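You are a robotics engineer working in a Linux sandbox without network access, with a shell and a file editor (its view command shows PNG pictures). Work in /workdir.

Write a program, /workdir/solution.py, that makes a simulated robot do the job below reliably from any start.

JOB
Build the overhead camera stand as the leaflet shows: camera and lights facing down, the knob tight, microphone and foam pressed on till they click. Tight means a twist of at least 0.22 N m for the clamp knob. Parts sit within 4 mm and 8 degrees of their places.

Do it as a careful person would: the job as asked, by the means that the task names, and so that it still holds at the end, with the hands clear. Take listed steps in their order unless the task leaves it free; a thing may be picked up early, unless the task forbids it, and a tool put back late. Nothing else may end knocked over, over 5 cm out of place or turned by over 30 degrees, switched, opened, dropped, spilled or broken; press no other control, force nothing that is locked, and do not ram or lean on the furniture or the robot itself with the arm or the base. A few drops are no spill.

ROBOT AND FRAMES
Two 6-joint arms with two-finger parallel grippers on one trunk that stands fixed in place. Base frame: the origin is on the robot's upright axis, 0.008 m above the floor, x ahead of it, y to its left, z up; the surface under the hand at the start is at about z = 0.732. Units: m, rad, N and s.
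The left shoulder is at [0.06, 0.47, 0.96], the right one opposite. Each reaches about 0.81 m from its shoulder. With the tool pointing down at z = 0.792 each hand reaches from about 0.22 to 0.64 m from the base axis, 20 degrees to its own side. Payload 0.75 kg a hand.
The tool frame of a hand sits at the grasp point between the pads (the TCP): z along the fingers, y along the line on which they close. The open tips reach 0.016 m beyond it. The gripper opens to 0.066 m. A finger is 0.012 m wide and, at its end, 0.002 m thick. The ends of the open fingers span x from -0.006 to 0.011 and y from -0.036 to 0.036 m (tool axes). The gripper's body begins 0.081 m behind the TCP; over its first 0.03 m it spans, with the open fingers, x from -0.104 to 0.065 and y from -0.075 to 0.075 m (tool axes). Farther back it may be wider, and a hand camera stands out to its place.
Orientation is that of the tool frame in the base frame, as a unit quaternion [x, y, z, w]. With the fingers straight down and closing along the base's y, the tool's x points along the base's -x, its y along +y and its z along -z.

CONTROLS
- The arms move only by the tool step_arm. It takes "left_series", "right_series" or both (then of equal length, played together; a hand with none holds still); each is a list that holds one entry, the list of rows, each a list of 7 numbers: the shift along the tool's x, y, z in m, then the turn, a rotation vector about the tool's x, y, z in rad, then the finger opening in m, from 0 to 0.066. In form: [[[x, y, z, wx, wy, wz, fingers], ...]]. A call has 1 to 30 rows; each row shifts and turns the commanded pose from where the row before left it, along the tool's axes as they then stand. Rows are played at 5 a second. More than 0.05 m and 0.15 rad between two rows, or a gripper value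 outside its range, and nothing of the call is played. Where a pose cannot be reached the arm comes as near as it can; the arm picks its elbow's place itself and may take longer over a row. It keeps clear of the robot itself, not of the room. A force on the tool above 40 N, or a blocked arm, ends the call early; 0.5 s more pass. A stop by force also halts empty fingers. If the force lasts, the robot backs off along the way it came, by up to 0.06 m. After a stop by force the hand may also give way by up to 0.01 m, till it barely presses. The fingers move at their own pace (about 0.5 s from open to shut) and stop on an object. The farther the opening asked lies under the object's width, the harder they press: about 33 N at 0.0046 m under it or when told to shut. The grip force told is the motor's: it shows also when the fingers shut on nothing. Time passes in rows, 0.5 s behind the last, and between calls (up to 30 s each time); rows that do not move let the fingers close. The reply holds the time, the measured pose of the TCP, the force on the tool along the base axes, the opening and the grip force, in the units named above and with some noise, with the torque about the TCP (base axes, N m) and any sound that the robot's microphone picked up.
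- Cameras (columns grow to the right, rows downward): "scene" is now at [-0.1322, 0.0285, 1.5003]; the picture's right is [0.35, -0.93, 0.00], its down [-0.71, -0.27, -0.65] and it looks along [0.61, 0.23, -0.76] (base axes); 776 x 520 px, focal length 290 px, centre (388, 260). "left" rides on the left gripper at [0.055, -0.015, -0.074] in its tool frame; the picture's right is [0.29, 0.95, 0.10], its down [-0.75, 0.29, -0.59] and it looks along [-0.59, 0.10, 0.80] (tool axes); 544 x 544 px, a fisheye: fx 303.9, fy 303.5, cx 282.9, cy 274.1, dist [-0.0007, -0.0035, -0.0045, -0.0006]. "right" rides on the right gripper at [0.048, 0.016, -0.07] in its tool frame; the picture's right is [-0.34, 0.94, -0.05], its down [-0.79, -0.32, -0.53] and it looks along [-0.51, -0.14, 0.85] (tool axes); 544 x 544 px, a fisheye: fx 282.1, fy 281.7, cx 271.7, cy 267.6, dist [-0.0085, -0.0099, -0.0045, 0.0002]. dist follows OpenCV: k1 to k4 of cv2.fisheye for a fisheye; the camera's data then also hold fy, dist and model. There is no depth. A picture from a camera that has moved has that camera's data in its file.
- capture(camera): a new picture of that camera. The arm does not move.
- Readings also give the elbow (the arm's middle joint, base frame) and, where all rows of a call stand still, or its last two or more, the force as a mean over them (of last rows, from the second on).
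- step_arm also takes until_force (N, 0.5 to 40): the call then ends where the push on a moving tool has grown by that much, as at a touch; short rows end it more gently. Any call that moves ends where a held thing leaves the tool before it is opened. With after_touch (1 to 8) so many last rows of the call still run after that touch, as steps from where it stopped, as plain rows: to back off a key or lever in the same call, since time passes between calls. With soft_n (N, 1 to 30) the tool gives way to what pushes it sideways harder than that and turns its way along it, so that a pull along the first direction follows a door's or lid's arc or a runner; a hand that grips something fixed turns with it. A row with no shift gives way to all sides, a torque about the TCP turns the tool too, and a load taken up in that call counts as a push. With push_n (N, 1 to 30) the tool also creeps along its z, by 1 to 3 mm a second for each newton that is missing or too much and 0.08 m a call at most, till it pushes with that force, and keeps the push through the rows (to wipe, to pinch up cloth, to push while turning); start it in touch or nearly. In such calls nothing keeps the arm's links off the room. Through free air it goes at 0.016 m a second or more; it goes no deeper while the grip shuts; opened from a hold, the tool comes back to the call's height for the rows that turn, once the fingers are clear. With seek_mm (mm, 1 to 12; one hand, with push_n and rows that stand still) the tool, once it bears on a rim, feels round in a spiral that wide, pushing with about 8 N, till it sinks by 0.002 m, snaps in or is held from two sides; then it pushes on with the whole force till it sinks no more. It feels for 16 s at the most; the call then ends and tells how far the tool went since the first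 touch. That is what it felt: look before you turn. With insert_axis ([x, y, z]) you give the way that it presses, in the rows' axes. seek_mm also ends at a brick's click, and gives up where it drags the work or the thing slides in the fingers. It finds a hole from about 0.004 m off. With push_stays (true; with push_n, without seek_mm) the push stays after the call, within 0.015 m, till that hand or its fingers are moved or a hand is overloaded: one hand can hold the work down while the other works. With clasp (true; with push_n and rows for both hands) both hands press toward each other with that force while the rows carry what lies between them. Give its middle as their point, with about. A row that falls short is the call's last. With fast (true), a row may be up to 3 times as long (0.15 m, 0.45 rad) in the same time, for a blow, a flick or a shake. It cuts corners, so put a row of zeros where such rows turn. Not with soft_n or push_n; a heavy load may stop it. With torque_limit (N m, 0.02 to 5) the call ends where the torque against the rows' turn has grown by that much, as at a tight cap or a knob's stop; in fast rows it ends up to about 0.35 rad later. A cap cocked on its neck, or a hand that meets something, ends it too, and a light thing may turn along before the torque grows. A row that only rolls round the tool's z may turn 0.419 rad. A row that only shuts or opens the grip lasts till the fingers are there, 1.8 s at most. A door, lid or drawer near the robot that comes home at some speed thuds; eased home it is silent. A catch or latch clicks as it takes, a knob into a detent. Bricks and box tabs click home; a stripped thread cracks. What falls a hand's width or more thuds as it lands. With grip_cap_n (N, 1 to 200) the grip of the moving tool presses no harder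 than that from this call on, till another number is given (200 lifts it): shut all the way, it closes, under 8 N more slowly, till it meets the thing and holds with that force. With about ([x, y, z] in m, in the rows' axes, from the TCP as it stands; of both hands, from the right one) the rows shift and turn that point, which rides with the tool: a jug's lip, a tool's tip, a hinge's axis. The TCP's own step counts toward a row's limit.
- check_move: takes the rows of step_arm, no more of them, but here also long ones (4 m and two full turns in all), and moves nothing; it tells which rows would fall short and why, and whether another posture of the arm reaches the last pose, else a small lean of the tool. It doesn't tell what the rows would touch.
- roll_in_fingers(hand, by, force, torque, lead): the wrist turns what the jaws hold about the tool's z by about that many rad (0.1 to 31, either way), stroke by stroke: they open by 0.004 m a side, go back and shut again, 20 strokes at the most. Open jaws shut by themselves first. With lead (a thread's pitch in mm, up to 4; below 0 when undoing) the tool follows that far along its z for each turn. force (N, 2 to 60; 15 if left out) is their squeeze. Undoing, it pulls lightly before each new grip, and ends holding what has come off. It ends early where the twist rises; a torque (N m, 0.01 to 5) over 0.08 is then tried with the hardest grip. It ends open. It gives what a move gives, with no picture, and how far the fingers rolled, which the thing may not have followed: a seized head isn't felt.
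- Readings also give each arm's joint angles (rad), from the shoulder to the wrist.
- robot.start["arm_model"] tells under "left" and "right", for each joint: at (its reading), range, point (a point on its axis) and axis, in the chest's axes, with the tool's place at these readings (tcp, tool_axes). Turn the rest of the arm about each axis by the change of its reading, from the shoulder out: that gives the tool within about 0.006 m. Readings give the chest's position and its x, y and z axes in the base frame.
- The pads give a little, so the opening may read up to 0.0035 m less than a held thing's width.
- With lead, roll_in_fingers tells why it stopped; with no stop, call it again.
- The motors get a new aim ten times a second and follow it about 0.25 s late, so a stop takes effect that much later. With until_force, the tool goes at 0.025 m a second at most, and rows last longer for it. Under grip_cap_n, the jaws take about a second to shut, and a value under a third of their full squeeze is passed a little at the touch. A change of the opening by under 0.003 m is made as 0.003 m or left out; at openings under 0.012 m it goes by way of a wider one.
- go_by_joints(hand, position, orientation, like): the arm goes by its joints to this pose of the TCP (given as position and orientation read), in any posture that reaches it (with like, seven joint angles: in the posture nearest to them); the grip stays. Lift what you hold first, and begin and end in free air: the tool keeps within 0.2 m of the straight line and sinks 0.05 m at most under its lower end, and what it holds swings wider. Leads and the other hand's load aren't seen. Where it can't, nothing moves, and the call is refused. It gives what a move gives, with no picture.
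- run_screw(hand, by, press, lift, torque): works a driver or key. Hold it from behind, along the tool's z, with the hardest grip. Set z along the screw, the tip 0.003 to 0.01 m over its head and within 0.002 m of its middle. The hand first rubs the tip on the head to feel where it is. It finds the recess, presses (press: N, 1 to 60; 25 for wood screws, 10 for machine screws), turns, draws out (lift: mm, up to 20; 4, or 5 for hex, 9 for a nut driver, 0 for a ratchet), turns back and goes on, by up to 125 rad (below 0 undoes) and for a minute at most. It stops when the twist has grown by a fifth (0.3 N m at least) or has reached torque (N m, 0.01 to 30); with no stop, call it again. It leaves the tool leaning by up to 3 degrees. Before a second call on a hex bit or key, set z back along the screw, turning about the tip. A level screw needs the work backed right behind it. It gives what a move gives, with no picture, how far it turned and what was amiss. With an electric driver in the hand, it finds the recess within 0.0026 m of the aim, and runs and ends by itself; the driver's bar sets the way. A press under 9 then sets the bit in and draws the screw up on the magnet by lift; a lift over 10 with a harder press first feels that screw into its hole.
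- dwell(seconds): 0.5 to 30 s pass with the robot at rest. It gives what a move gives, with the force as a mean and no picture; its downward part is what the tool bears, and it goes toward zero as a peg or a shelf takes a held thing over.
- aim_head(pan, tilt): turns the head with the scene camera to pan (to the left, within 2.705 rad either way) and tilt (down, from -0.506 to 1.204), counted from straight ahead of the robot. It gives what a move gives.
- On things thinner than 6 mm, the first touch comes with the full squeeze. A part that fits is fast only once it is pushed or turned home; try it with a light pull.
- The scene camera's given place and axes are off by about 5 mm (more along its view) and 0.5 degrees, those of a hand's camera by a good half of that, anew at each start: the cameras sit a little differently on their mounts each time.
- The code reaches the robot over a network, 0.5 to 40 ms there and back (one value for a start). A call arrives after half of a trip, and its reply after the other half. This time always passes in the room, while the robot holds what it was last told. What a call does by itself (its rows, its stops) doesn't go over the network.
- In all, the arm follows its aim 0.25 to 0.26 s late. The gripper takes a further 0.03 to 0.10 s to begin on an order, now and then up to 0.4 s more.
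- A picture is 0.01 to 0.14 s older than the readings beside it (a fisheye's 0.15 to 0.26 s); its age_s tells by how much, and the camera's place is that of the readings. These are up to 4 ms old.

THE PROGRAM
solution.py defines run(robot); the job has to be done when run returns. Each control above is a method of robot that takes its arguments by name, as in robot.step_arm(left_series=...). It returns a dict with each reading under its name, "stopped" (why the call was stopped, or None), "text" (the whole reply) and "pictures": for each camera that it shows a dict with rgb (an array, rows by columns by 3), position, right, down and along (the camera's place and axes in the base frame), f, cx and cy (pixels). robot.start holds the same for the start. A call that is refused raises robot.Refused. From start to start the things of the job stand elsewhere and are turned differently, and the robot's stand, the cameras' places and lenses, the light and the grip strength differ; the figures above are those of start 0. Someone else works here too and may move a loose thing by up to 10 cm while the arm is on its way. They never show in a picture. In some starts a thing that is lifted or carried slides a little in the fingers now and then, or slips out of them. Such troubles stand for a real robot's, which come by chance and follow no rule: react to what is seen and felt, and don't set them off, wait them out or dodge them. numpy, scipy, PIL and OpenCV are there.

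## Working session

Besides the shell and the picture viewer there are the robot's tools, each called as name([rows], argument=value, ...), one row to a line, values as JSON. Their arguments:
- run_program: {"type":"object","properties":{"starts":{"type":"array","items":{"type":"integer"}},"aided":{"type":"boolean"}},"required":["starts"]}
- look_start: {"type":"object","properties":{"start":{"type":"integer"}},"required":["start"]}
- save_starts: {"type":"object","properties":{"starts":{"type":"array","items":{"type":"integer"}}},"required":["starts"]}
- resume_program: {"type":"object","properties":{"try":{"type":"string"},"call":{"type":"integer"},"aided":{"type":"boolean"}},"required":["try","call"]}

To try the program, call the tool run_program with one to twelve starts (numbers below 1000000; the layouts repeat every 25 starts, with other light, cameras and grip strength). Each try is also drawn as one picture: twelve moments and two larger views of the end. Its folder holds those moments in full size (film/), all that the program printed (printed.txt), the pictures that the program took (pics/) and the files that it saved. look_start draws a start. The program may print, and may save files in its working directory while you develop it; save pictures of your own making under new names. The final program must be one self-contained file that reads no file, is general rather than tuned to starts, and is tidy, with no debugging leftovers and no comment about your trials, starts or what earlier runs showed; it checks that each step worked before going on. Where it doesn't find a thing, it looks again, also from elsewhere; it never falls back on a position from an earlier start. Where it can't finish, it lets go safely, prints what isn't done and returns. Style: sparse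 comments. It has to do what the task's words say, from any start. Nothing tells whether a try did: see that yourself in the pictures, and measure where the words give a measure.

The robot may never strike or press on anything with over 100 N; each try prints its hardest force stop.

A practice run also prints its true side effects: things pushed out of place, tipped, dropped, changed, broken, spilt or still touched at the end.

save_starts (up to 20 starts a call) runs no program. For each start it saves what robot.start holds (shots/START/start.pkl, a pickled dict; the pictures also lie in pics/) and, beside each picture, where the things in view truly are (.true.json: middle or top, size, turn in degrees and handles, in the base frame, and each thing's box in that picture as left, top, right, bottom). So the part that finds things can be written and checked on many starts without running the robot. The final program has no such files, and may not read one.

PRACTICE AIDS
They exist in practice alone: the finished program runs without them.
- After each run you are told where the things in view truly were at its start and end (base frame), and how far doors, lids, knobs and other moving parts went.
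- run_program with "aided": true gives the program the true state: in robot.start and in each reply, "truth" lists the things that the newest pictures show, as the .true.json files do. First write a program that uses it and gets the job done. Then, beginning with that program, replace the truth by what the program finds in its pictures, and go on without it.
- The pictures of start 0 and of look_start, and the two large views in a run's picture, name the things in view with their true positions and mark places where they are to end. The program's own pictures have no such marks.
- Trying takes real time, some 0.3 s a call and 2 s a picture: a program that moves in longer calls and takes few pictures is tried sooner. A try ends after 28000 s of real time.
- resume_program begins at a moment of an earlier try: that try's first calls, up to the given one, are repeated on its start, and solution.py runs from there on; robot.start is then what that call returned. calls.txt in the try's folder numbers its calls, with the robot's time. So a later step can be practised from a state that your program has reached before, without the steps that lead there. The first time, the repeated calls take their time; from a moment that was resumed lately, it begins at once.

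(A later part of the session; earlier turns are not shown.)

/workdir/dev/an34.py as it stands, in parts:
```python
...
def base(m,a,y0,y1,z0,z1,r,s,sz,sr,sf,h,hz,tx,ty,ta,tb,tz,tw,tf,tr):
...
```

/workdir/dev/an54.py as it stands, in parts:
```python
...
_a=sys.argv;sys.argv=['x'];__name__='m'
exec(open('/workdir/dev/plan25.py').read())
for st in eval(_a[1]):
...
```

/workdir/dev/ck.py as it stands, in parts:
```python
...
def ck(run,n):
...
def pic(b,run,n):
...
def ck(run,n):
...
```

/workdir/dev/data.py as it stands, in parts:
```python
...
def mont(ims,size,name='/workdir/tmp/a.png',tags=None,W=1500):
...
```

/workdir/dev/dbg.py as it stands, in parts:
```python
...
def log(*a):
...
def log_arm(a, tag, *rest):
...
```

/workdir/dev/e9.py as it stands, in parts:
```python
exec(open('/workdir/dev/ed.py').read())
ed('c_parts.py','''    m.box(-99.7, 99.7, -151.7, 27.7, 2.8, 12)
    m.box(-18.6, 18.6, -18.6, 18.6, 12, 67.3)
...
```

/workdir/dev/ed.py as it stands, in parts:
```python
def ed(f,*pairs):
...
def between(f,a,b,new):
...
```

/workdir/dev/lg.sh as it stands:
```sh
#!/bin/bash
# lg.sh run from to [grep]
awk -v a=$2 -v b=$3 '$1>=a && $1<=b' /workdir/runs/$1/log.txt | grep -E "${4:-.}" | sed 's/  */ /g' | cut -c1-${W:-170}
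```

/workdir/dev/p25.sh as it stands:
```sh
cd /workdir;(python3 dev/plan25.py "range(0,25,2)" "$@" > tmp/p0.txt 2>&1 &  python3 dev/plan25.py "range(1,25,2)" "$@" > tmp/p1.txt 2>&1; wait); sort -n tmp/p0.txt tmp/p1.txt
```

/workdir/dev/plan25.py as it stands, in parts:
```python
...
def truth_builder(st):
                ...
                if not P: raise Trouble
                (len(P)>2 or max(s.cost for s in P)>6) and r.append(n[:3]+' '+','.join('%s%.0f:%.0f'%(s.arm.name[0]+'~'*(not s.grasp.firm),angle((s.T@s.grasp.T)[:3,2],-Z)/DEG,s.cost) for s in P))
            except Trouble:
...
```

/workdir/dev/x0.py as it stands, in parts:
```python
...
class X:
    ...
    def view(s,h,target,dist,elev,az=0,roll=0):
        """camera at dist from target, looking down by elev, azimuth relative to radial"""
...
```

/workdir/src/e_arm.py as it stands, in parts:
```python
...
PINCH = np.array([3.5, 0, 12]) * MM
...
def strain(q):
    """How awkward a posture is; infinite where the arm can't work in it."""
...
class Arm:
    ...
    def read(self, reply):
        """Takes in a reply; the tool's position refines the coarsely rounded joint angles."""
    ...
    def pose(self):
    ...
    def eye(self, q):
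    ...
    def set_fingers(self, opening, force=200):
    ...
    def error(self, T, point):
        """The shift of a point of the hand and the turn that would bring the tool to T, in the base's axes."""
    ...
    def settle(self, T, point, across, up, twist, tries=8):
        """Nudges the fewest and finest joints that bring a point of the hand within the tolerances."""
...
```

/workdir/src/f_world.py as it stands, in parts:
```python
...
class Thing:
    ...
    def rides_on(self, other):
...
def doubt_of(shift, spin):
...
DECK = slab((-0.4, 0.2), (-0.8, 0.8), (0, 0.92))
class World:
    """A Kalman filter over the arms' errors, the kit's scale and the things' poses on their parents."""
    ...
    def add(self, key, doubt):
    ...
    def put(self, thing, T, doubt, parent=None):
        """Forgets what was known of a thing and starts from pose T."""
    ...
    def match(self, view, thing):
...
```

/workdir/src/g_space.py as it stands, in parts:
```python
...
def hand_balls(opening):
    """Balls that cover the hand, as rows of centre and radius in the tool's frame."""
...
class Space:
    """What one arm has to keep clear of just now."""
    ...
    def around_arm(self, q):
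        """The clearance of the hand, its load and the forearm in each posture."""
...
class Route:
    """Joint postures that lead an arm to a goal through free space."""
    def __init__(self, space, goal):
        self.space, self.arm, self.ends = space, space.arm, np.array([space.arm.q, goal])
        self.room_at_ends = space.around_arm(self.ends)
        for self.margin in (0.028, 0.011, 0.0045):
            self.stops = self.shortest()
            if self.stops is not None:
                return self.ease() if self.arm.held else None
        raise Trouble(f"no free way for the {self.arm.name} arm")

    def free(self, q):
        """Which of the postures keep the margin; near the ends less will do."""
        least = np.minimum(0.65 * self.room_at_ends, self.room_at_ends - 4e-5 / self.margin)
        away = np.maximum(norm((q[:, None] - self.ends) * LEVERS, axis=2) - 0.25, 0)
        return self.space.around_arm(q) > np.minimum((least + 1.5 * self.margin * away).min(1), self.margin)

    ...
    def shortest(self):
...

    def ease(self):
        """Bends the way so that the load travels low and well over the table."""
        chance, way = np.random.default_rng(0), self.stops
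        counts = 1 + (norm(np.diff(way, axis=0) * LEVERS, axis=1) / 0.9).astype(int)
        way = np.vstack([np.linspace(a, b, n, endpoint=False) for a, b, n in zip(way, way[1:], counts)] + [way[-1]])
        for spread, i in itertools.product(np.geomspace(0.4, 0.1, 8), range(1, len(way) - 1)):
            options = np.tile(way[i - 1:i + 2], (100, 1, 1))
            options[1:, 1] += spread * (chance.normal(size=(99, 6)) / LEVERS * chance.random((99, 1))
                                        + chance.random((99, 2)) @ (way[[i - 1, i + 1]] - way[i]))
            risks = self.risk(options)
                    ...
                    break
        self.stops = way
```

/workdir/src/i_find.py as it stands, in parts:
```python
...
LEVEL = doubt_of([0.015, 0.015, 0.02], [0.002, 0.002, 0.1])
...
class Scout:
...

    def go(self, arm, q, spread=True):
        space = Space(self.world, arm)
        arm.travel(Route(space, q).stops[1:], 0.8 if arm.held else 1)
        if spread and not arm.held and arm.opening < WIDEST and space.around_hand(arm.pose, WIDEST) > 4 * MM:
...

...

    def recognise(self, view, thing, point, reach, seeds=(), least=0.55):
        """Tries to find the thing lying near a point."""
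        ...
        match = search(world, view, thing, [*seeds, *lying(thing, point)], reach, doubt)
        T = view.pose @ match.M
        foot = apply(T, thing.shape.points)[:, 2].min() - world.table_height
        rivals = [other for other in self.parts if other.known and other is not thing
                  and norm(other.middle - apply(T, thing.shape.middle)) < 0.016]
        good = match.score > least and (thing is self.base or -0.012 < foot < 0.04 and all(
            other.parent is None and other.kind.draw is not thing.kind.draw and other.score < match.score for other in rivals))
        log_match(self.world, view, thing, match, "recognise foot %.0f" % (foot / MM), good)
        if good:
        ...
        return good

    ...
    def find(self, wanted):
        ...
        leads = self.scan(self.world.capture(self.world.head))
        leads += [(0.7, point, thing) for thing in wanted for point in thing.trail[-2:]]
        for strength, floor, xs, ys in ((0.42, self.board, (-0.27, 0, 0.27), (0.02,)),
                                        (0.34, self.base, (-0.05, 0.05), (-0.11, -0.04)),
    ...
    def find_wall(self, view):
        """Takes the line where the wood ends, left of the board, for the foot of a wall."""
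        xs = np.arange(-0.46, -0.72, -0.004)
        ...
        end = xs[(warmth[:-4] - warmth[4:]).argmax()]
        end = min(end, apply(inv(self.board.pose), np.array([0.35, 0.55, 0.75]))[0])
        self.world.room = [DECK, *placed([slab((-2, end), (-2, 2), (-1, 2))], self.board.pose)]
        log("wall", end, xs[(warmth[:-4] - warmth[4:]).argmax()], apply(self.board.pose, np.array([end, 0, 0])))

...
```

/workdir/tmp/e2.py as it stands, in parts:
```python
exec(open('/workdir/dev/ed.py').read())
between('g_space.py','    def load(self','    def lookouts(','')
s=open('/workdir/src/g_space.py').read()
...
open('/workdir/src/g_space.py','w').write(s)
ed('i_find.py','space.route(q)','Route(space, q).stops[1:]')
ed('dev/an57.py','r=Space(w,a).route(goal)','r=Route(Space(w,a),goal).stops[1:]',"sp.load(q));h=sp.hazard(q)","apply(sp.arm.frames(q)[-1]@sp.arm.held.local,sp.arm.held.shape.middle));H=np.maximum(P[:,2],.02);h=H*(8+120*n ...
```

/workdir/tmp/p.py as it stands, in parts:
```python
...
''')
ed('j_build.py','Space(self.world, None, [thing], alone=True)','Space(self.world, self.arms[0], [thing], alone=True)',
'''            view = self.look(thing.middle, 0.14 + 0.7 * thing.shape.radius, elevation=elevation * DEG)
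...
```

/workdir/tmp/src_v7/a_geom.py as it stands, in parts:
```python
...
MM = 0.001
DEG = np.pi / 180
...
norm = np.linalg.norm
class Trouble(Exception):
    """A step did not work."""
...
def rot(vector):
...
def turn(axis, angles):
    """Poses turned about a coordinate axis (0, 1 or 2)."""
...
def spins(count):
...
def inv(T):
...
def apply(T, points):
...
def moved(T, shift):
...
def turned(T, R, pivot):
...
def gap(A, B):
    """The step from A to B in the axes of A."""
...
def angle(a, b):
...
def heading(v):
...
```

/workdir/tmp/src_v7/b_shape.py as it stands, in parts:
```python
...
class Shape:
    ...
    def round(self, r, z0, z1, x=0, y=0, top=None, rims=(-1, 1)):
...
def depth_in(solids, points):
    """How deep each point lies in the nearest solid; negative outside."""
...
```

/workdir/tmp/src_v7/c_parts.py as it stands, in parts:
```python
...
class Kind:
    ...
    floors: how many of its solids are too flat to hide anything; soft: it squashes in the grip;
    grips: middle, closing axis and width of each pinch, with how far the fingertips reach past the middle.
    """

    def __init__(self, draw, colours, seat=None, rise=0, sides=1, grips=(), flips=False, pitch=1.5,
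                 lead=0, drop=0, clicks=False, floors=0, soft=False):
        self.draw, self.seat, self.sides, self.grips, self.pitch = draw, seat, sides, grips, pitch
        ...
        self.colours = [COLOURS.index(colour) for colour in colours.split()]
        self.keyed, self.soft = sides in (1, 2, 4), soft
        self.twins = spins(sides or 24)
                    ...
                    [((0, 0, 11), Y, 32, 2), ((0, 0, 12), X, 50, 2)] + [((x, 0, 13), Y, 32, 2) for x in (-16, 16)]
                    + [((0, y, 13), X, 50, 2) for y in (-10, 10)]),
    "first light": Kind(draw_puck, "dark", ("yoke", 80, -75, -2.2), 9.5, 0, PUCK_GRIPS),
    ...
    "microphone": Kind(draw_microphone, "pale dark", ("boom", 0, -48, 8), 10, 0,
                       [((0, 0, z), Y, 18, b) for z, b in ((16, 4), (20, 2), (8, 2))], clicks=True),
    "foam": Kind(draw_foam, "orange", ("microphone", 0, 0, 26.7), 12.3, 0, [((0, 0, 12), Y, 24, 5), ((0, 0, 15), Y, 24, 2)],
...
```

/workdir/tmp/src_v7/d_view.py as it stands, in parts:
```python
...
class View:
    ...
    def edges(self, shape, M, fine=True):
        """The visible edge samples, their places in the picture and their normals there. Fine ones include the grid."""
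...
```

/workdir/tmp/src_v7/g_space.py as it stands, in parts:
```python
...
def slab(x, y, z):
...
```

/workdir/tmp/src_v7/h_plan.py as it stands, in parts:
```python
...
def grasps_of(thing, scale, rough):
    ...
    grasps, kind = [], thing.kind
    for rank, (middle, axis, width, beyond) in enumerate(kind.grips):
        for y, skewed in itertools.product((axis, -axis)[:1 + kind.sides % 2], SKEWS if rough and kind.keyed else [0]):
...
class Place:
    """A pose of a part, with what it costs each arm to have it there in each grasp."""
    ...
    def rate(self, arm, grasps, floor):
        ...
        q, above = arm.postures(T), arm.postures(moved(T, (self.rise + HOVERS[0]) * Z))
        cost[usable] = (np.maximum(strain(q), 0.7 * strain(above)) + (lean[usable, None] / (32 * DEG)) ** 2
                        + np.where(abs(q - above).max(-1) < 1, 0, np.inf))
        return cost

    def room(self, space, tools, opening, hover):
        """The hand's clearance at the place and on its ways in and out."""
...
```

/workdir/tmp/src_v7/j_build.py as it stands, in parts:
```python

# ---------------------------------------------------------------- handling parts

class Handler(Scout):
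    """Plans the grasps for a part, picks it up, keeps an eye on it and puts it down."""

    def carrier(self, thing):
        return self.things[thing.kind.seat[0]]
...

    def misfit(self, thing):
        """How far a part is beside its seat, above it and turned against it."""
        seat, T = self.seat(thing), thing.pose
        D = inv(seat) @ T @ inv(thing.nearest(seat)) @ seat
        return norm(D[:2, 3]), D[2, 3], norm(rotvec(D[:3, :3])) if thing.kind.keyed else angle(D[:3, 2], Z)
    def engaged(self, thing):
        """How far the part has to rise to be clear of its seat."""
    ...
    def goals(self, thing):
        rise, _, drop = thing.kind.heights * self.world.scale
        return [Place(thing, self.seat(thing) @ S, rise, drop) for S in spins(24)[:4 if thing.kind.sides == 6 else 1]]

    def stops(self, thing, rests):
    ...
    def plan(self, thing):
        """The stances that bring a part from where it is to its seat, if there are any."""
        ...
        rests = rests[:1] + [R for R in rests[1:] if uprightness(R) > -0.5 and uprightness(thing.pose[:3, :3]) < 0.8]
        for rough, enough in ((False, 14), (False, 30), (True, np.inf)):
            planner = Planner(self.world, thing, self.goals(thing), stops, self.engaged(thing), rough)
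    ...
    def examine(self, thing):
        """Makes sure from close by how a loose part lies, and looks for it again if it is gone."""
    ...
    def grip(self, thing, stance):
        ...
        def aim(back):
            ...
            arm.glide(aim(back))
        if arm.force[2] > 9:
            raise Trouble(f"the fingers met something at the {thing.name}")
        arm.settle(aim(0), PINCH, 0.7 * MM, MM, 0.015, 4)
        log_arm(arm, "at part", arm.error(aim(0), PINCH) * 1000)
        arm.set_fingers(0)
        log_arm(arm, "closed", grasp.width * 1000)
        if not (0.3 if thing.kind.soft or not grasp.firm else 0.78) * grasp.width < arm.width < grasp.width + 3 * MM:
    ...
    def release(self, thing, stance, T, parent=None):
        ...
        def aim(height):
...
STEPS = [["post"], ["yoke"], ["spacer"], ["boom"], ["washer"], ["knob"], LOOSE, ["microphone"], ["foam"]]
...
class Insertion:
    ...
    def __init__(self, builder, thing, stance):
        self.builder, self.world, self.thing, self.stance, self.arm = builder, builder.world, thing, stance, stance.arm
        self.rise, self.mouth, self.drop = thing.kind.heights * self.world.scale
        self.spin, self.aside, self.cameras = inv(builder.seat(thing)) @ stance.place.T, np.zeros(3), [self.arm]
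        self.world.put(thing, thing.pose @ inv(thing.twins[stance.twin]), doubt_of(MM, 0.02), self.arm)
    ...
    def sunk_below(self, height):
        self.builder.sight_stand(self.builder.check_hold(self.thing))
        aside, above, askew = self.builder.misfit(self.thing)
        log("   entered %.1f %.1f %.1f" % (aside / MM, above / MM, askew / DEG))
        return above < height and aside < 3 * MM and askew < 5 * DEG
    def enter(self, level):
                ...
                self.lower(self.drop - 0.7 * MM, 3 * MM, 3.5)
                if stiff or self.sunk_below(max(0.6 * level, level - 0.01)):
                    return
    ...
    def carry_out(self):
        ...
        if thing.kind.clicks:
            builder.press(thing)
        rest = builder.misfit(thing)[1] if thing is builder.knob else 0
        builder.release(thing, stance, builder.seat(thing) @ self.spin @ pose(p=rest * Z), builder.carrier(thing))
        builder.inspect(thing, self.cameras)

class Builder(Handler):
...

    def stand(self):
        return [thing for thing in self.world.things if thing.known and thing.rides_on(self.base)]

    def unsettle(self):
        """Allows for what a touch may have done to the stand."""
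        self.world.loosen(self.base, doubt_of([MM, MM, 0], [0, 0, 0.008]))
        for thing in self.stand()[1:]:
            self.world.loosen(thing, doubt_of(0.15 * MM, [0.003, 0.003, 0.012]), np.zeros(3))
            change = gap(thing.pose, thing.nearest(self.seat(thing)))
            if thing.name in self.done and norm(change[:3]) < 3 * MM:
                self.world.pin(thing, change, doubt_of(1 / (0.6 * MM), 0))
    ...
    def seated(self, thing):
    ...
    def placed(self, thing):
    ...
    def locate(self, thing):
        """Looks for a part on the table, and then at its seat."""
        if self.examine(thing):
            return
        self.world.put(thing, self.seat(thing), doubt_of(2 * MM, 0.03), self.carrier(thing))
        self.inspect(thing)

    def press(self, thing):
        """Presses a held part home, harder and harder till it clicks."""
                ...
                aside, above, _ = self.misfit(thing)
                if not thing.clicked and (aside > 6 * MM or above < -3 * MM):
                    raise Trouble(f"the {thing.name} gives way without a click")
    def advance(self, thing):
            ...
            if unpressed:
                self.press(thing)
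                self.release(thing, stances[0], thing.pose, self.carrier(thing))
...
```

```bash
cd /workdir && python3 - <<'EOF'
exec(open('dev/ed.py').read())
# room
ed('i_find.py',
'''        """Takes the line where the wood ends, left of the board, for the foot of a wall."""''',
'''        """Takes the line where the wood ends, left of the board, for the foot of the wall with the window sill."""''',
'''        end = min(end, apply(inv(self.board.pose), np.array([0.35, 0.55, 0.75]))[0])
        self.world.room = [DECK, *placed([slab((-2, end), (-2, 2), (-1, 2))], self.board.pose)]
''',
'''        end = min(end, apply(inv(self.board.pose), (0.35, 0.55, 0.75))[0])
        wall, sill = slab((-2, end), (-2, 2), (-1, 2)), slab((-2, end + 0.045), (-2, -0.08), (0.14, 0.21))
        self.world.room = [DECK, *placed([wall, sill], self.board.pose)]
''',
'Route(space, q).stops[1:]','Route(space, q).stops()[1:]',
'''        T = view.pose @ match.M
        foot = apply(T, thing.shape.points)[:, 2].min() - world.table_height
''','''        T = view.pose @ match.M
''',
'''        good = match.score > least and (thing is self.base or -0.012 < foot < 0.04 and all(''',
'''        good = match.score > least and (thing is self.base or self.supported(thing, T) and all(''',
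'''"recognise foot %.0f" % (foot / MM), good)''','''"recognise foot %.0f" % ((apply(T, thing.shape.points)[:, 2].min() - world.table_height) / MM), good)''',
'''    def recognise(self, view''','''    def supported(self, thing, T):
        """Whether a part in this pose would lie on the table or on the stand, rather than in the air or inside it."""
        points = apply(T, thing.shape.edges[:, :3])
        foot = points[:, 2].min() - self.world.table_height
        depths = depth_in([s for each in self.stand() if each is not thing for s in each.solids], points)
        return -0.012 < foot < 0.04 or depths.max() > -5 * MM and (depths > 2 * MM).mean() < 0.1

    def recognise(self, view''',
'''    def go(self, arm, q, spread=True):''','''    def stand(self):
        return [thing for thing in self.world.things if thing.known and thing.rides_on(self.base)]

    def carrier(self, thing):
        return self.things[thing.kind.seat[0]]

    def seat(self, thing):
        return self.carrier(thing).pose @ pose(p=np.array(thing.kind.seat[1:]) * self.world.scale * MM)

    def go(self, arm, q, spread=True):''',
'''        leads += [(0.7, point, thing) for thing in wanted for point in thing.trail[-2:]]
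''','''        for thing in wanted:
            leads += [(0.7, point, thing) for point in thing.trail[-2:]]
            if thing.tried and self.carrier(thing) in self.stand():
                leads.append((0.38, apply(self.seat(thing), thing.shape.middle + 0.015 * Z), thing))
''')
between('j_build.py','    def carrier(self, thing):','    def misfit','')
between('j_build.py','    def stand(self):','    def unsettle','')
# route
between('g_space.py','''        self.room_at_ends = space.around_arm(self.ends)''','    def free(self','''        self.room_at_ends, self.margin = space.around_arm(self.ends), None

    def stops(self):
        for self.margin in (0.028, 0.011, 0.0045):
            if (way := self.shortest()) is not None:
                return self.eased(way) if self.arm.held else way
        raise Trouble(f"no free way for the {self.arm.name} arm")

''')
ed('g_space.py','def ease(self):','def eased(self, way):','chance, way = np.random.default_rng(0), self.stops','chance, self.margin = np.random.default_rng(0), 0.034','        self.stops = way\n','        return way\n')
# grip
ed('j_build.py','''        if arm.force[2] > 9:
            raise Trouble(f"the fingers met something at the {thing.name}")
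        arm.settle(aim(0), PINCH, 0.7 * MM, MM, 0.015, 4)
        log_arm(arm, "at part", arm.error(aim(0), PINCH) * 1000)
        arm.set_fingers(0)
''','''        if not any(arm.settle(aim(0), PINCH, 0.7 * k * MM, k * MM, 0.015 * k, 4) for k in (1, 2.5)):
            raise Trouble(f"the fingers don't get round the {thing.name}")
        log_arm(arm, "at part", arm.error(aim(0), PINCH) * 1000)
        if self.engaged(thing):
            arm.set_fingers(0, force=5)
        arm.set_fingers(0)
''',
'''    def misfit(self, thing):
        """How far a part is beside its seat, above it and turned against it."""
        seat, T = self.seat(thing), thing.pose
''','''    def misfit(self, thing, spin=np.eye(4)):
        """How far a part is beside its seat, above it and turned against it."""
        seat, T = self.seat(thing) @ spin, thing.pose
''',
'''        rise, _, drop = thing.kind.heights * self.world.scale
        return [Place(thing, self.seat(thing) @ S, rise, drop) for S in spins(24)[:4 if thing.kind.sides == 6 else 1]]
''','''        """The places at which a part may be let go: in its seat, or with one edge in it if it then tips home."""
        (rise, _, drop), seat, points = thing.kind.heights * self.world.scale, self.seat(thing), thing.shape.points
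        places = [Place(thing, seat @ S, rise, drop) for S in spins(24)[:4 if thing.kind.sides == 6 else 1]]
        for tilt in TILTS if thing.kind.tips else ():
            R = rot(tilt * DEG * X)
            T = seat @ turned(np.eye(4), R, points[(points @ R[2]).argmin()])
            places.append(Place(thing, T, rise, rise * abs(tilt) / 45, 2 + abs(tilt) / 10))
        return places
''',
'''        self.rise, self.mouth, self.drop = thing.kind.heights * self.world.scale
''','''        self.rise, self.drop, self.mouth = stance.place.rise, stance.place.drop, thing.kind.heights[1] * self.world.scale
''',
'self.builder.misfit(self.thing)\n','self.builder.misfit(self.thing, self.spin)\n',
'self.sunk_below(max(0.6 * level, level - 0.01))','self.sunk_below(max(0.6 * level, level - 0.01, self.drop + MM))',
'''        builder.release(thing, stance, builder.seat(thing) @ self.spin @ pose(p=rest * Z), builder.carrier(thing))
''','''        T = builder.seat(thing) @ moved(turn(2, heading(self.spin[:3, 0])), rest * Z)
        builder.release(thing, stance, T, builder.carrier(thing))
''',
'((False, 14), (False, 30)','((False, 12), (False, 30)',
'''        if self.examine(thing):
            return
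        self.world.put(thing, self.seat(thing), doubt_of(2 * MM, 0.03), self.carrier(thing))
''','''        if self.examine(thing) and not self.seated(thing):
            return
        self.world.put(thing, thing.pose if thing.known else self.seat(thing), doubt_of(2 * MM, 0.03), self.carrier(thing))
''',
'''    def press(self, thing):''','''    def press(self, thing, slide):''','above < -3 * MM):','above < -slide):','builder.press(thing)','builder.press(thing, 3 * MM)','self.press(thing)','self.press(thing, 8 * MM)',
'''# ---------------------------------------------------------------- handling parts

''','''# ---------------------------------------------------------------- handling parts

TILTS = (-24, -16, -8, 8, 16, 24)


''')
ed('h_plan.py','''        cost[usable] = (np.maximum(strain(q), 0.7 * strain(above)) + (lean[usable, None] / (32 * DEG)) ** 2
                        + np.where(abs(q - above).max(-1) < 1, 0, np.inf))
''','''        cost[usable] = (np.maximum(strain(q), 0.7 * strain(above)) * (1.7 if self.rise else 1)
                        + (lean[usable, None] / (32 * DEG)) ** 2 + np.where(abs(q - above).max(-1) < 1, 0, np.inf))
''',
'''    for rank, (middle, axis, width, beyond) in enumerate(kind.grips):''',
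'''    grips = kind.shoulders if kind.shoulders and isinstance(thing.parent, Thing) else kind.grips
    for rank, (middle, axis, width, beyond) in enumerate(grips):''')
ed('c_parts.py','''    grips: middle, closing axis and width of each pinch, with how far the fingertips reach past the middle.
''','''    grips: middle, closing axis and width of each pinch, with how far the fingertips reach past the middle;
    shoulders: pinches that can't slide down when the part is pressed; tips: it may be set in one edge first.
''','floors=0, soft=False):','floors=0, soft=False, shoulders=(), tips=False):',
'self.keyed, self.soft = sides in (1, 2, 4), soft','self.keyed, self.soft, self.shoulders, self.tips = sides in (1, 2, 4), soft, shoulders, tips',
'''+ [((0, y, 13), X, 50, 2) for y in (-10, 10)]),''','''+ [((0, y, 13), X, 50, 2) for y in (-10, 10)], tips=True),''',
'''(8, 2))], clicks=True),''','''(8, 2))], clicks=True,
                       shoulders=[((0, 0, z), Y, 11.8, b) for z, b in ((32, 4), (34, 4), (35, 2))]),''')
EOF
grep -n "mouth" src/j_build.py; bash dev/p25.sh battery weight camera "first light" "second light" microphone foam
```

```text
196:                    rise, mouth, _ = thing.kind.heights
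197:                    if aside < 0.015 and -0.01 < above < (mouth - 4 * MM if arm.width > 2 * MM else rise + 0.02):
224:        self.rise, self.drop, self.mouth = stance.place.rise, stance.place.drop, thing.kind.heights[1] * self.world.scale
237:        point = apply(self.builder.seat(self.thing), self.mouth * Z)
271:            arm.settle(self.aim(rim + 2 * MM), thing.local[:3, 3], (0.35 if level == self.mouth else 1) * MM, 1.5 * MM, 0.01)
275:                if level > self.mouth:
292:        for level in sorted({self.rise, self.mouth}, reverse=True):
0 yaw -92 [0.41 0.09] cam r13:0,r13:0,r9:0,r23:1 4s
1 yaw 146 [ 0.42 -0.02] bat r30:2,r31:7 | cam l36:2,l36:1,l9:0,l23:1 | sec l30:1,l30:8 | mic r7:0,r11:1,r17:1,r75:8 10s
2 yaw -96 [0.49 0.04]  6s
3 yaw -105 [ 0.54 -0.05] bat r7:1,r7:0,r38:1,r40:2 | fir l30:1,l30:2,r30:2,r30:1 15s
4 yaw -91 [0.49 0.03] bat r38:3,r38:6 | mic r15:1,r75:7 5s
5 yaw -95 [0.55 0.02] bat r38:2,r38:9 | wei l38:1,l38:2,r60:5,r60:8 12s
6 yaw -86 [0.56 0.04] bat r~45:4,r~45:2,r48:3,r48:7 | wei l52:6,l52:8 | fir l30:1,l30:10 13s
7 yaw -149 [0.43 0.07] cam r2:1,r2:0,r39:2,r53:3 6s
8 yaw -88 [0.49 0.14] bat r52:3,r52:8 | sec l3:1,l50:7,l43:3,l23:1 20s
9 yaw -96 [ 0.53 -0.01] wei l60:10,l60:9 | fir l30:1,l30:8 14s
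10 yaw -175 [ 0.44 -0.08] bat r38:2,r38:7 | wei l0:0,l0:0,r30:6,r30:1 | mic r9:0,r83:9 20s
11 yaw -97 [ 0.46 -0.02] foa r21:2,r17:1,r38:2,r53:3 14s
12 yaw -94 [0.44 0.11] cam r13:1,r13:0,r17:0,r30:2 5s
13 yaw -97 [ 0.43 -0.03] bat r30:2,r30:6 | fir l27:1,l8:0,l41:2,l23:3 22s
14 yaw -82 [0.48 0.09] bat r52:6,r52:5 7s
15 yaw -97 [0.45 0.07] bat r30:2,r30:6 | cam r13:0,r13:0,r17:0,r30:1 5s
16 yaw -79 [0.46 0.08] bat r45:3,r45:6 5s
17 yaw -95 [0.52 0.06] bat r45:3,r45:6 | mic r8:1,r82:8 4s
18 yaw -86 [0.5  0.16] bat r30:1,r30:1,r45:3,r50:10 | mic r17:2,r82:9 11s
19 yaw -98 [ 0.53 -0.02] fir l0:0,l0:0,r38:3,r38:1 | mic r17:2,r82:9 9s
20 yaw -94 [ 0.55 -0.03] wei l38:1,l38:2,r52:3,r52:7 | fir l30:1,l30:2,r30:2,r30:2 13s
21 yaw -89 [0.44 0.09] wei l0:8,l0:0,l15:1,l15:1 | cam r33:4,r33:1,r17:0,r30:1 18s
22 yaw -1 [0.46 0.16] bat r0:0,r0:0,l15:0,l39:3 | mic r1:1,r8:0,l38:3,l52:4 14s
23 yaw -94 [0.45 0.01] foa r34:5,r38:2,r38:3,r52:3 12s
24 yaw 78 [ 0.35 -0.07] bat r7:0,r32:9 | sec l22:1,l22:0,r38:5,r37:2 16s
```

```bash
cd /workdir && python3 - <<'EOF'
exec(open('dev/ed.py').read())
between('h_plan.py','        cost[usable] = (np','        return cost\n','''        effort = np.maximum(strain(q), 0.7 * strain(above)) + np.where(abs(q - above).max(-1) < 1, 0, np.inf)
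        cost[usable] = effort + (0.35 * effort ** 2 if self.rise else 0) + (lean[usable, None] / (32 * DEG)) ** 2
''')
ed('dev/plan25.py',"','.join('%s%.0f:%.0f'%(s.arm.name[0]+'~'*(not s.grasp.firm),angle((s.T@s.grasp.T)[:3,2],-Z)/DEG,s.cost) for s in P))",
"','.join('%s%.0f:%.0f'%(s.arm.name[0]+'~'*(not s.grasp.firm),angle((s.T@s.grasp.T)[:3,2],-Z)/DEG,s.cost) for s in P)+' t%.0f s%.1f c%.1f'%(angle(P[-1].place.T[:3,2],Z)/DEG,strain(P[-1].q),1000*P[-1].place.room(Space(b.world,P[-1].arm,[th],True),P[-1].T@P[-1].grasp.T,P[-1].opening,P[-1].hover)))",
"(len(P)>2 or","(len(P)>2 or P[-1].place.cost>0 or")
EOF
bash dev/p25.sh
```

```text
0 yaw -92 [0.41 0.09] pos l15:0,l15:1,l45:3,l45:2 t0 s0.1 c17.5 | cam r13:0,r13:0,r9:0,r23:1 t0 s0.0 c7.7 6s
1 yaw 146 [ 0.42 -0.02] pos l~30:2,l~30:2,l35:3,l55:3 t0 s0.2 c13.9 | boo r8:0,r7:0,r15:1,r15:1 t0 s0.0 c5.3 | bat r30:2,r31:7 t8 s0.0 c-0.7 | cam l36:2,l36:1,l2:0,l15:1 t0 s0.1 c7.7 | sec l30:1,l30:8 t0 s0.2 c-0.3 | mic r7:0,r11:1,r17:1,r75:8 t0 s0.8 c2.3 13s
2 yaw -96 [0.49 0.04] pos l15:0,l15:0,l45:4,l45:2 t0 s0.0 c16.9 | boo r23:1,r23:1,r45:2,r45:3 t0 s0.0 c6.4 10s
3 yaw -105 [ 0.54 -0.05] pos r~40:4,r~40:3,r45:4,r45:2 t0 s0.0 c16.8 | yok l30:2,l30:1,r45:3,r45:4 t0 s0.0 c4.1 | spa l23:1,l23:1,r30:1,r30:2 t0 s0.0 c4.3 | bat r7:1,r7:0,r38:1,r40:2 t16 s0.0 c2.4 | fir l30:1,l30:2,r30:2,r30:1 t0 s0.0 c7.6 16s
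4 yaw -91 [0.49 0.03] pos l30:2,l30:1,r37:3,r52:3 t0 s0.0 c15.5 | bat r38:3,r38:6 t0 s0.0 c-0.1 | mic r15:1,r75:7 t0 s0.2 c2.3 6s
5 yaw -95 [0.55 0.02] pos l~33:4,l~33:1,l42:2,l48:2 t0 s0.0 c18.6 | boo r7:3,r7:0,r52:6,r53:5 t0 s0.3 c7.4 | bat r38:2,r38:9 t0 s0.0 c-1.0 | wei l38:1,l38:2,r60:5,r60:7 t0 s0.1 c0.5 13s
6 yaw -86 [0.56 0.04] pos l~31:3,l~31:1,l45:4,l45:2 t0 s0.0 c16.6 | yok l0:0,l0:0,l30:2,l30:2 t0 s0.0 c6.1 | boo r7:0,r7:0,r30:1,r30:1,l45:3,l45:4 t0 s0.2 c6.4 | bat r~45:4,r~45:2,r48:3,r48:6 t8 s0.8 c0.5 | wei l52:6,l52:8 t0 s0.2 c0.0 | fir l30:1,l30:9 t0 s0.4 c-0.9 16s
7 yaw -149 [0.43 0.07] pos l15:1,l15:1,l45:4,l45:2 t0 s0.0 c17.1 | bat r23:1,r46:3 t24 s0.0 c2.0 | cam r2:1,r2:0,r39:2,r53:3 t0 s0.0 c4.8 8s
8 yaw -88 [0.49 0.14] pos l15:1,l15:0,l38:3,l52:3 t0 s0.1 c15.2 | boo r15:1,r15:2,l15:2,l15:1 t0 s0.0 c5.3 | bat r52:3,r52:8 t0 s1.9 c1.4 | sec l3:1,l50:7,l43:3,l23:1 t0 s0.0 c3.7 20s
9 yaw -96 [ 0.53 -0.01] pos r~33:3,r~33:2,r42:4,r48:2 t0 s0.0 c16.4 | boo r0:0,r0:0,r45:3,r45:2 t0 s0.0 c6.4 | bat r37:2,r40:4 t16 s0.1 c1.1 | wei l60:10,l60:8 t0 s0.4 c0.9 | fir l30:1,l30:8 t0 s0.2 c-0.2 15s
10 yaw -175 [ 0.44 -0.08] pos r~27:3,r~27:1,l35:3,l55:3 t0 s0.1 c13.9 | yok l23:2,l23:1,r7:0,r8:1 t0 s0.0 c4.1 | bat r38:2,r38:7 t0 s0.1 c-0.5 | wei l0:0,l0:0,r30:6,r30:1 t0 s0.0 c8.9 | mic r9:0,r83:9 t0 s0.0 c2.2 22s
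11 yaw -97 [ 0.46 -0.02] foa r21:2,r17:1,r38:2,r53:3 t0 s0.0 c8.2 14s
12 yaw -94 [0.44 0.11] pos l0:2,l90:9 t0 s0.1 c1.9 | boo r0:0,r0:0,r52:3,r52:3 t0 s0.0 c7.3 | cam r13:1,r13:0,r17:0,r30:1 t0 s0.1 c7.8 8s
13 yaw -97 [ 0.43 -0.03] yok l0:1,l0:0,r23:1,r23:1 t0 s0.0 c4.2 | bat r30:2,r30:6 t0 s0.0 c-0.5 | fir l27:1,l8:0,l41:2,l23:3 t0 s0.1 c1.7 20s
14 yaw -82 [0.48 0.09] pos l15:0,l15:0,l45:3,l45:2 t0 s0.0 c17.5 | boo r30:2,r30:2,l23:1,l23:1 t0 s0.0 c5.2 | bat r52:6,r52:5 t0 s0.1 c1.5 9s
15 yaw -97 [0.45 0.07] pos l0:0,l90:9 t0 s0.1 c2.9 | bat r30:2,r30:6 t0 s0.0 c-0.5 | cam r13:0,r13:0,r17:0,r30:1 t0 s0.0 c8.2 5s
16 yaw -79 [0.46 0.08] pos l23:1,l23:1,l45:4,l45:2 t0 s0.0 c15.4 8s
17 yaw -95 [0.52 0.06] pos l~27:3,l~27:1,l45:4,l45:2 t0 s0.0 c16.8 | boo r30:1,r30:2,l45:2,l45:2 t0 s0.0 c6.8 | bat r45:3,r45:6 t0 s0.0 c0.3 | mic r8:1,r82:8 t0 s0.2 c2.4 7s
18 yaw -86 [0.5  0.16] pos l8:1,l8:0,l38:3,l52:3 t0 s0.1 c14.9 | yok l22:1,l22:1,l7:1,l7:1 t0 s0.0 c4.1 | boo l37:2,l38:2,l7:1,l7:0 t0 s0.0 c5.0 | bat r30:1,r30:1,r45:3,r50:9 t24 s1.2 c-0.3 | mic r17:2,r82:9 t0 s0.6 c1.7 13s
19 yaw -98 [ 0.53 -0.02] pos r~33:4,r~33:2,r45:4,r45:2 t0 s0.0 c16.8 | yok l15:0,l15:1,r38:1,r38:3 t0 s0.0 c4.1 | spa r45:10,r45:2 t0 s0.0 c4.1 | boo r0:4,r0:0,r38:3,r38:2 t0 s0.0 c7.0 | bat r38:5,r40:2 t16 s0.0 c2.4 | fir l0:0,l0:0,r38:3,r38:1 t0 s0.0 c7.2 | mic r17:2,r82:9 t0 s0.2 c1.8 13s
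20 yaw -94 [ 0.55 -0.03] pos r~33:3,r~33:2,r42:3,r48:2 t0 s0.0 c16.5 | yok l23:1,l23:1,r30:3,r30:2 t0 s0.0 c10.5 | spa l15:0,l15:1,r45:2,r45:3 t0 s0.0 c4.7 | boo r52:7,r52:3 t0 s0.0 c7.3 | wei l38:1,l38:2,r52:3,r52:6 t0 s0.1 c0.9 | fir l30:1,l30:2,r30:2,r30:2 t0 s0.0 c3.3 15s
21 yaw -89 [0.44 0.09] pos l15:1,l15:1,r45:4,r45:2 t0 s0.0 c16.8 | wei l0:8,l0:0,l15:1,l15:1 t0 s0.0 c3.3 | cam r33:4,r33:1,r17:0,r30:1 t0 s0.0 c7.8 18s
22 yaw -1 [0.46 0.16] pos l15:3,l15:0,l8:1,l82:7 t0 s0.2 c7.2 | boo r7:0,r7:1,l0:0,l0:0 t0 s0.0 c7.0 | bat r0:0,r0:0,l15:0,l39:3 t24 s0.0 c2.2 | mic r1:1,r8:0,l31:2,l60:5 t0 s0.2 c2.9 15s
23 yaw -94 [0.45 0.01] KNOB goal 80/80 75/75 start 0/33 0/0 | foa r34:5,r38:2,r38:3,r52:3 t0 s0.0 c6.2 17s
24 yaw 78 [ 0.35 -0.07] yok l22:1,l23:2,l30:1,l30:2 t0 s0.0 c4.1 | bat r7:0,r32:9 t24 s0.0 c-0.7 | sec l22:1,l22:0,r38:5,r37:2 t0 s0.0 c2.8 16s
```

```bash
cd /workdir && cat > dev/an60.py <<'EOF'
__name__='x'
exec(open('/workdir/dev/plan25.py').read())
def worst(b,th,s):
    tools=moved(s.T@s.grasp.T,s.place.drop*Z);P=s.place
    ways=[tools@pose(p=-u*s.hover*Z) for u in (0,1,2.2)]+[moved(tools,u*(P.rise-P.drop+s.hover)*Z) for u in (.5,1)]
    balls=hand_balls(s.opening);res=[]
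    for t in b.world.things:
        if t.known and t is not th:
            for k,T in enumerate(ways):
                c=-depth_in(t.solids,apply(T,balls[:,:3]))-balls[:,3];i=c.argmin();res.append((c[i],t.name,k,tuple((balls[i]*1000).round().astype(int).tolist())))
    res.sort();seen=set();o=[]
    for c,n,k,bl in res:
        if n not in seen and c<.004: seen.add(n);o.append('%s %.1f w%d %s'%(n,c*1000,k,bl))
    return 'op%.0f hov%.0f '%(s.opening*1000,s.hover*1000)+'; '.join(o)
for st,n in eval(sys.argv[1]):
    b=truth_builder(st)
    for m in sum(STEPS,[]):
        th=b.things[m]
        if m.startswith(n):
            P=b.plan(th)
            if P: print(st,m,'%.1f'%P[-1].cost,'w%.0f'%(P[-1].grasp.width*1000),worst(b,th,P[-1]),'z',(inv(b.base.pose)@P[-1].T@P[-1].grasp.T)[:3,2].round(2))
            else: print(st,m,'none',apply(inv(b.board.pose),th.middle),th.pose[:3,2])
            break
        b.world.put(th,b.seat(th),LEVEL,b.carrier(th))
EOF
(python3 dev/an60.py "[(1,'bat'),(1,'sec'),(4,'bat'),(5,'bat'),(5,'wei'),(6,'bat'),(6,'wei'),(6,'fir')]" & python3 dev/an60.py "[(9,'fir'),(9,'wei'),(10,'bat'),(13,'bat'),(18,'bat'),(24,'bat'),(23,'kno'),(19,'mic')]"; wait)
```

```text
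1 battery 7.1 w30 op44 hov22 yoke -2.2 w0 (-87, 12, -113, 27) z [-0.5  -0.12 -0.86]
1 second light 8.1 w38 op52 hov22 camera -1.1 w0 (-87, 12, -113, 27); boom 0.9 w0 (-12, 40, -46, 15) z [-0.43  0.25 -0.87]
4 battery 6.1 w31 op45 hov9 yoke -0.3 w2 (53, -12, -76, 18); microphone 3.5 w0 (-87, -12, -113, 27) z [-0.61 -0.   -0.79]
5 battery 8.6 w30 op44 hov22 yoke -3.2 w0 (-87, 12, -113, 27); base 3.7 w0 (8, -22, 16, 0) z [-0.61  0.   -0.79]
5 weight 7.4 w35 op42 hov22 knob 0.5 w0 (-10, 34, -10, 1); boom 2.0 w0 (13, 34, -10, 1) z [-0.84  0.22 -0.5 ]
6 battery 6.5 w30 op44 hov22 yoke 1.8 w3 (53, 12, -76, 18) z [-0.74  0.09 -0.67]
6 weight 7.8 w36 op43 hov22 knob 0.0 w0 (2, -34, -10, 1); boom 0.3 w0 (13, -34, -10, 1) z [ 0.77  0.21 -0.61]
6 first light 9.3 w38 op52 hov22 camera -3.0 w0 (-12, 40, -66, 15); boom -1.3 w0 (-12, 40, -46, 15); yoke 2.8 w0 (-1, -26, 16, 0) z [ 0.48  0.13 -0.87]
9 first light 8.2 w38 op52 hov22 camera -0.6 w0 (-87, -12, -113, 27); boom 1.0 w0 (-12, -40, -46, 15) z [ 0.43  0.25 -0.87]
9 weight 8.2 w36 op43 hov22 knob 0.9 w0 (-10, -34, -10, 1); boom 1.7 w0 (13, -34, -10, 1) z [ 0.84  0.22 -0.5 ]
10 battery 7.0 w47 op54 hov22 base -0.5 w0 (13, 40, -10, 1); microphone 0.2 w0 (-87, 12, -113, 27) z [-0.   -0.61 -0.79]
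13 battery 6.5 w32 op46 hov9 yoke -1.5 w2 (53, -12, -76, 18) z [-0.5   0.   -0.87]
18 battery 9.3 w31 op45 hov9 yoke -0.9 w2 (53, 12, -76, 18) z [-0.71  0.29 -0.65]
24 battery 9.2 w48 op55 hov22 boom -2.4 w2 (-10, -63, -95, 20); yoke -2.2 w0 (-87, -12, -113, 27); post -0.5 w0 (-12, -42, -46, 15); base -0.1 w0 (-10, -41, -10, 1); knob 2.6 w3 (-87, -12, -113, 27) z [-0.   -0.52 -0.85]
23 knob none [-0.08  0.17 -0.  ] [-0.23  0.7   0.68]
19 microphone 8.8 w17 op24 hov22 boom 1.8 w0 (-10, 25, -10, 1) z [-0.96 -0.26 -0.13]
```

```bash
cd /workdir && cat > dev/an61.py <<'EOF'
exec(open('/workdir/dev/ck.py').read())
World.redraw=lambda s:None
for run in sorted(os.path.basename(f) for f in glob.glob('/workdir/runs/'+sys.argv[1])):
    L=[l for l in open('/workdir/runs/%s/log.txt'%run)];last=None;o=[]
    for l in L:
        if ' plan ' in l and 'in hand' not in l: cost=l.strip().rstrip(')').split()[-1]
        if '=====' in l and 'END' not in l:
            n=int(l.split()[0]);T=ck(run,n).base.pose
            if last is not None:
                d=gap(last,T)
                if norm(d[:2])>.003 or abs(d[5])>.03: o.append('%s(%s)@%d %.0fmm %.0fd'%(name[:3],cost,n,norm(d[:2])*1000,d[5]/DEG))
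            last=T;name=l.split('===== ')[1]
    print(run[9:],' | '.join(o))
EOF
python3 dev/an61.py '03[12]*'
```

```text
77 
78 bat(7.4)@1020 4mm 1d
79 
82 
86 
89 
90 
91 
92 
93 
98 
99 
100 
101 
105 
106 bat(13.9)@1283 15mm 9d | bat(12.4)@1344 17mm 9d | bat(13.7)@1409 9mm 3d
108 
109 
110 
113 
119 
120 
121 
122 
```

```bash
cd /workdir && W=170 dev/lg.sh 032_start120 100 330 'post|TROUBLE|=====|lead' | head -70
```

```text
103 see 71 r post track ok 0.60 n254 s2 [0.4 0.4 -0.4 1.5 -2.3 -0.5]
103 see 72 r post dispute 0.00 ok 0.62 n254 s0 [-0.3 -0.1 -0.2 1.4 -3.1 -0.7]
103 plan post ((left [0.623 0.066 0.753] lean 37 w 27 7.4) (left [0.373 0.288 0.754] lean 37 w 27 1.5) (left [0.373 0.288 0.754] lean 27 w 20 2) (left [0.548 -0.030 0.757
110 see 73 l post track ok 0.59 n225 s2 [1.2 1.3 -1.2 4.0 -6.0 -4.6]
113 see 74 l post track ok 0.58 n218 s0 [0.3 0.0 -0.1 -2.6 3.4 -1.8]
121 see 75 l post track BAD 0.27 n148 s4 [-2.1 0.7 -0.2 7.4 -66.4 -1.2]
121 see 76 l post rival BAD 0.41 n107 s0 [-4.9 -2.9 6.7 -24.5 -28.6 387.7]
121 plan post ((left [0.514 0.049 0.767] lean 37 w 27 1.5) (right [0.514 0.049 0.767] lean 30 w 20 2.5) (right [0.548 -0.030 0.757] lean 60 w 20 3.6))
123 TROUBLE the left arm stopped: stopped in row 18 (left hand): the held thing left the tool; the commanded pose is now the measured one
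126 ===== post t 197 cpu 30
131 lead [0.448 -0.025 0.757] ((0.7 post))
135 see 79 r post recognise foot -18 BAD 0.45 n178 s0 
135 see 80 r post recognise foot -21 BAD 0.56 n180 s0 
135 see 81 r post recognise foot -3 BAD 0.45 n145 s0 
135 lead [0.641 -0.041 0.757] ((0.7 post))
139 see 87 r post recognise foot -2 BAD 0.39 n218 s0 
139 lead [0.605 0.036 0.755] ((0.64 post))
145 see 92 l post recognise foot -13 BAD 0.39 n94 s0 
145 see 93 l post recognise foot -15 BAD 0.53 n91 s0 
145 lead [0.731 -0.174 0.755] ((0.47 post))
151 see 98 r post recognise foot -19 BAD 0.49 n91 s0 
151 lead [0.549 -0.042 0.755] ((0.42 None))
155 see 104 r post recognise foot -21 BAD 0.34 n102 s0 
155 see 105 r post recognise foot -1 BAD 0.41 n150 s0 
155 see 106 r post recognise foot -38 BAD 0.61 n116 s0 
155 lead [0.585 0.226 0.755] ((0.42 None))
161 see 115 l post recognise foot -1 BAD 0.42 n192 s0 
161 see 116 l post recognise foot -9 BAD 0.42 n74 s0 
161 see 118 l post recognise foot 1 BAD 0.20 n186 s0 
161 lead [0.767 0.135 0.755] ((0.36 post))
165 see 121 l post recognise foot -28 BAD 0.39 n210 s0 
165 lead [0.749 -0.018 0.755] ((0.36 post))
171 see 126 r post recognise foot 2 BAD 0.33 n116 s0 
171 see 127 r post recognise foot 9 BAD 0.50 n132 s0 
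171 lead [0.512 -0.309 0.755] ((0.42 None))
175 see 132 r post recognise foot 10 BAD 0.15 n226 s0 
175 lead [0.452 -0.336 0.755] ((0.42 post))
179 see 137 r post recognise foot 5 BAD 0.15 n129 s0 
179 lead [0.308 -0.243 0.755] ((0.35 post))
183 see 142 r post recognise foot -12 BAD 0.33 n227 s0 
183 lead [0.435 -0.072 0.765] ((0.34 None))
187 see 145 r post recognise foot -11 BAD 0.50 n197 s0 
187 see 146 r post recognise foot 23 BAD 0.46 n169 s0 
187 lead [0.505 -0.077 0.765] ((0.34 None))
191 see 150 r post recognise foot -12 BAD 0.42 n181 s0 
191 see 151 r post recognise foot -14 BAD 0.44 n130 s0 
191 see 152 r post recognise foot 23 BAD 0.45 n179 s0 
191 lead [0.587 -0.141 0.755] ((0.36 post))
195 see 157 r post recognise foot 5 BAD 0.38 n144 s0 
195 see 158 r post recognise foot 9 BAD 0.39 n227 s0 
195 lead [0.512 0.023 0.765] ((0.34 None))
201 see 165 l post recognise foot 11 BAD 0.40 n158 s0 
201 see 166 l post recognise foot -20 BAD 0.57 n222 s0 
201 see 167 l post recognise foot -3 BAD 0.42 n147 s0 
201 see 168 l post recognise foot -4 BAD 0.56 n139 s0 
201 lead [0.569 0.069 0.755] ((0.43 post))
205 see 175 l post recognise foot 1 BAD 0.31 n199 s0 
205 lead [0.743 -0.108 0.755] ((0.4 post))
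211 see 180 r post recognise foot -17 BAD 0.35 n247 s0 
211 lead [0.290 -0.339 0.755] ((0.43 post))
215 see 183 r post recognise foot 0 BAD 0.32 n172 s0 
215 lead [0.346 -0.418 0.755] ((0.3 None))
219 see 186 r post recognise foot 7 BAD 0.21 n149 s0 
219 lead [0.587 -0.258 0.755] ((0.31 post))
223 see 192 r post recognise foot -18 BAD 0.37 n207 s0 
223 see 193 r post recognise foot 4 BAD 0.23 n212 s0 
223 lead [0.669 -0.200 0.755] ((0.3 None))
227 see 199 r post recognise foot -32 BAD 0.36 n165 s0 
227 lead [0.605 -0.006 0.755] ((0.31 post))
231 see 204 r post recognise foot -9 BAD 0.47 n127 s0 
```

```bash
cd /workdir && W=170 dev/lg.sh 032_start120 231 420 'post.* ok|TROUBLE|=====|plan' | head -20; cat > dev/an62.py <<'EOF'
exec(open('/workdir/dev/ck.py').read())
run='032_start120';b=ck(run,126);ims=[];N=[135,145,155,191,201,237]
for n in N:
    v=pic(b,run,n);ims.append((255*(v.rgb/255.)**.75).astype('u1'))
mont(ims,(400,400),tags=N,W=1200)
EOF
python3 dev/an62.py
```

```text
241 see 223 l post recognise foot 6 ok 0.60 n120 s0 
245 see 230 l post recognise foot -6 ok 0.50 n220 s0 [12.0 0.1 -6.6 -22.4 240.0 -116.9]
249 see 243 l post recognise foot -7 ok 0.52 n82 s0 
305 see 310 r post recognise foot 12 ok 0.66 n98 s0 
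```

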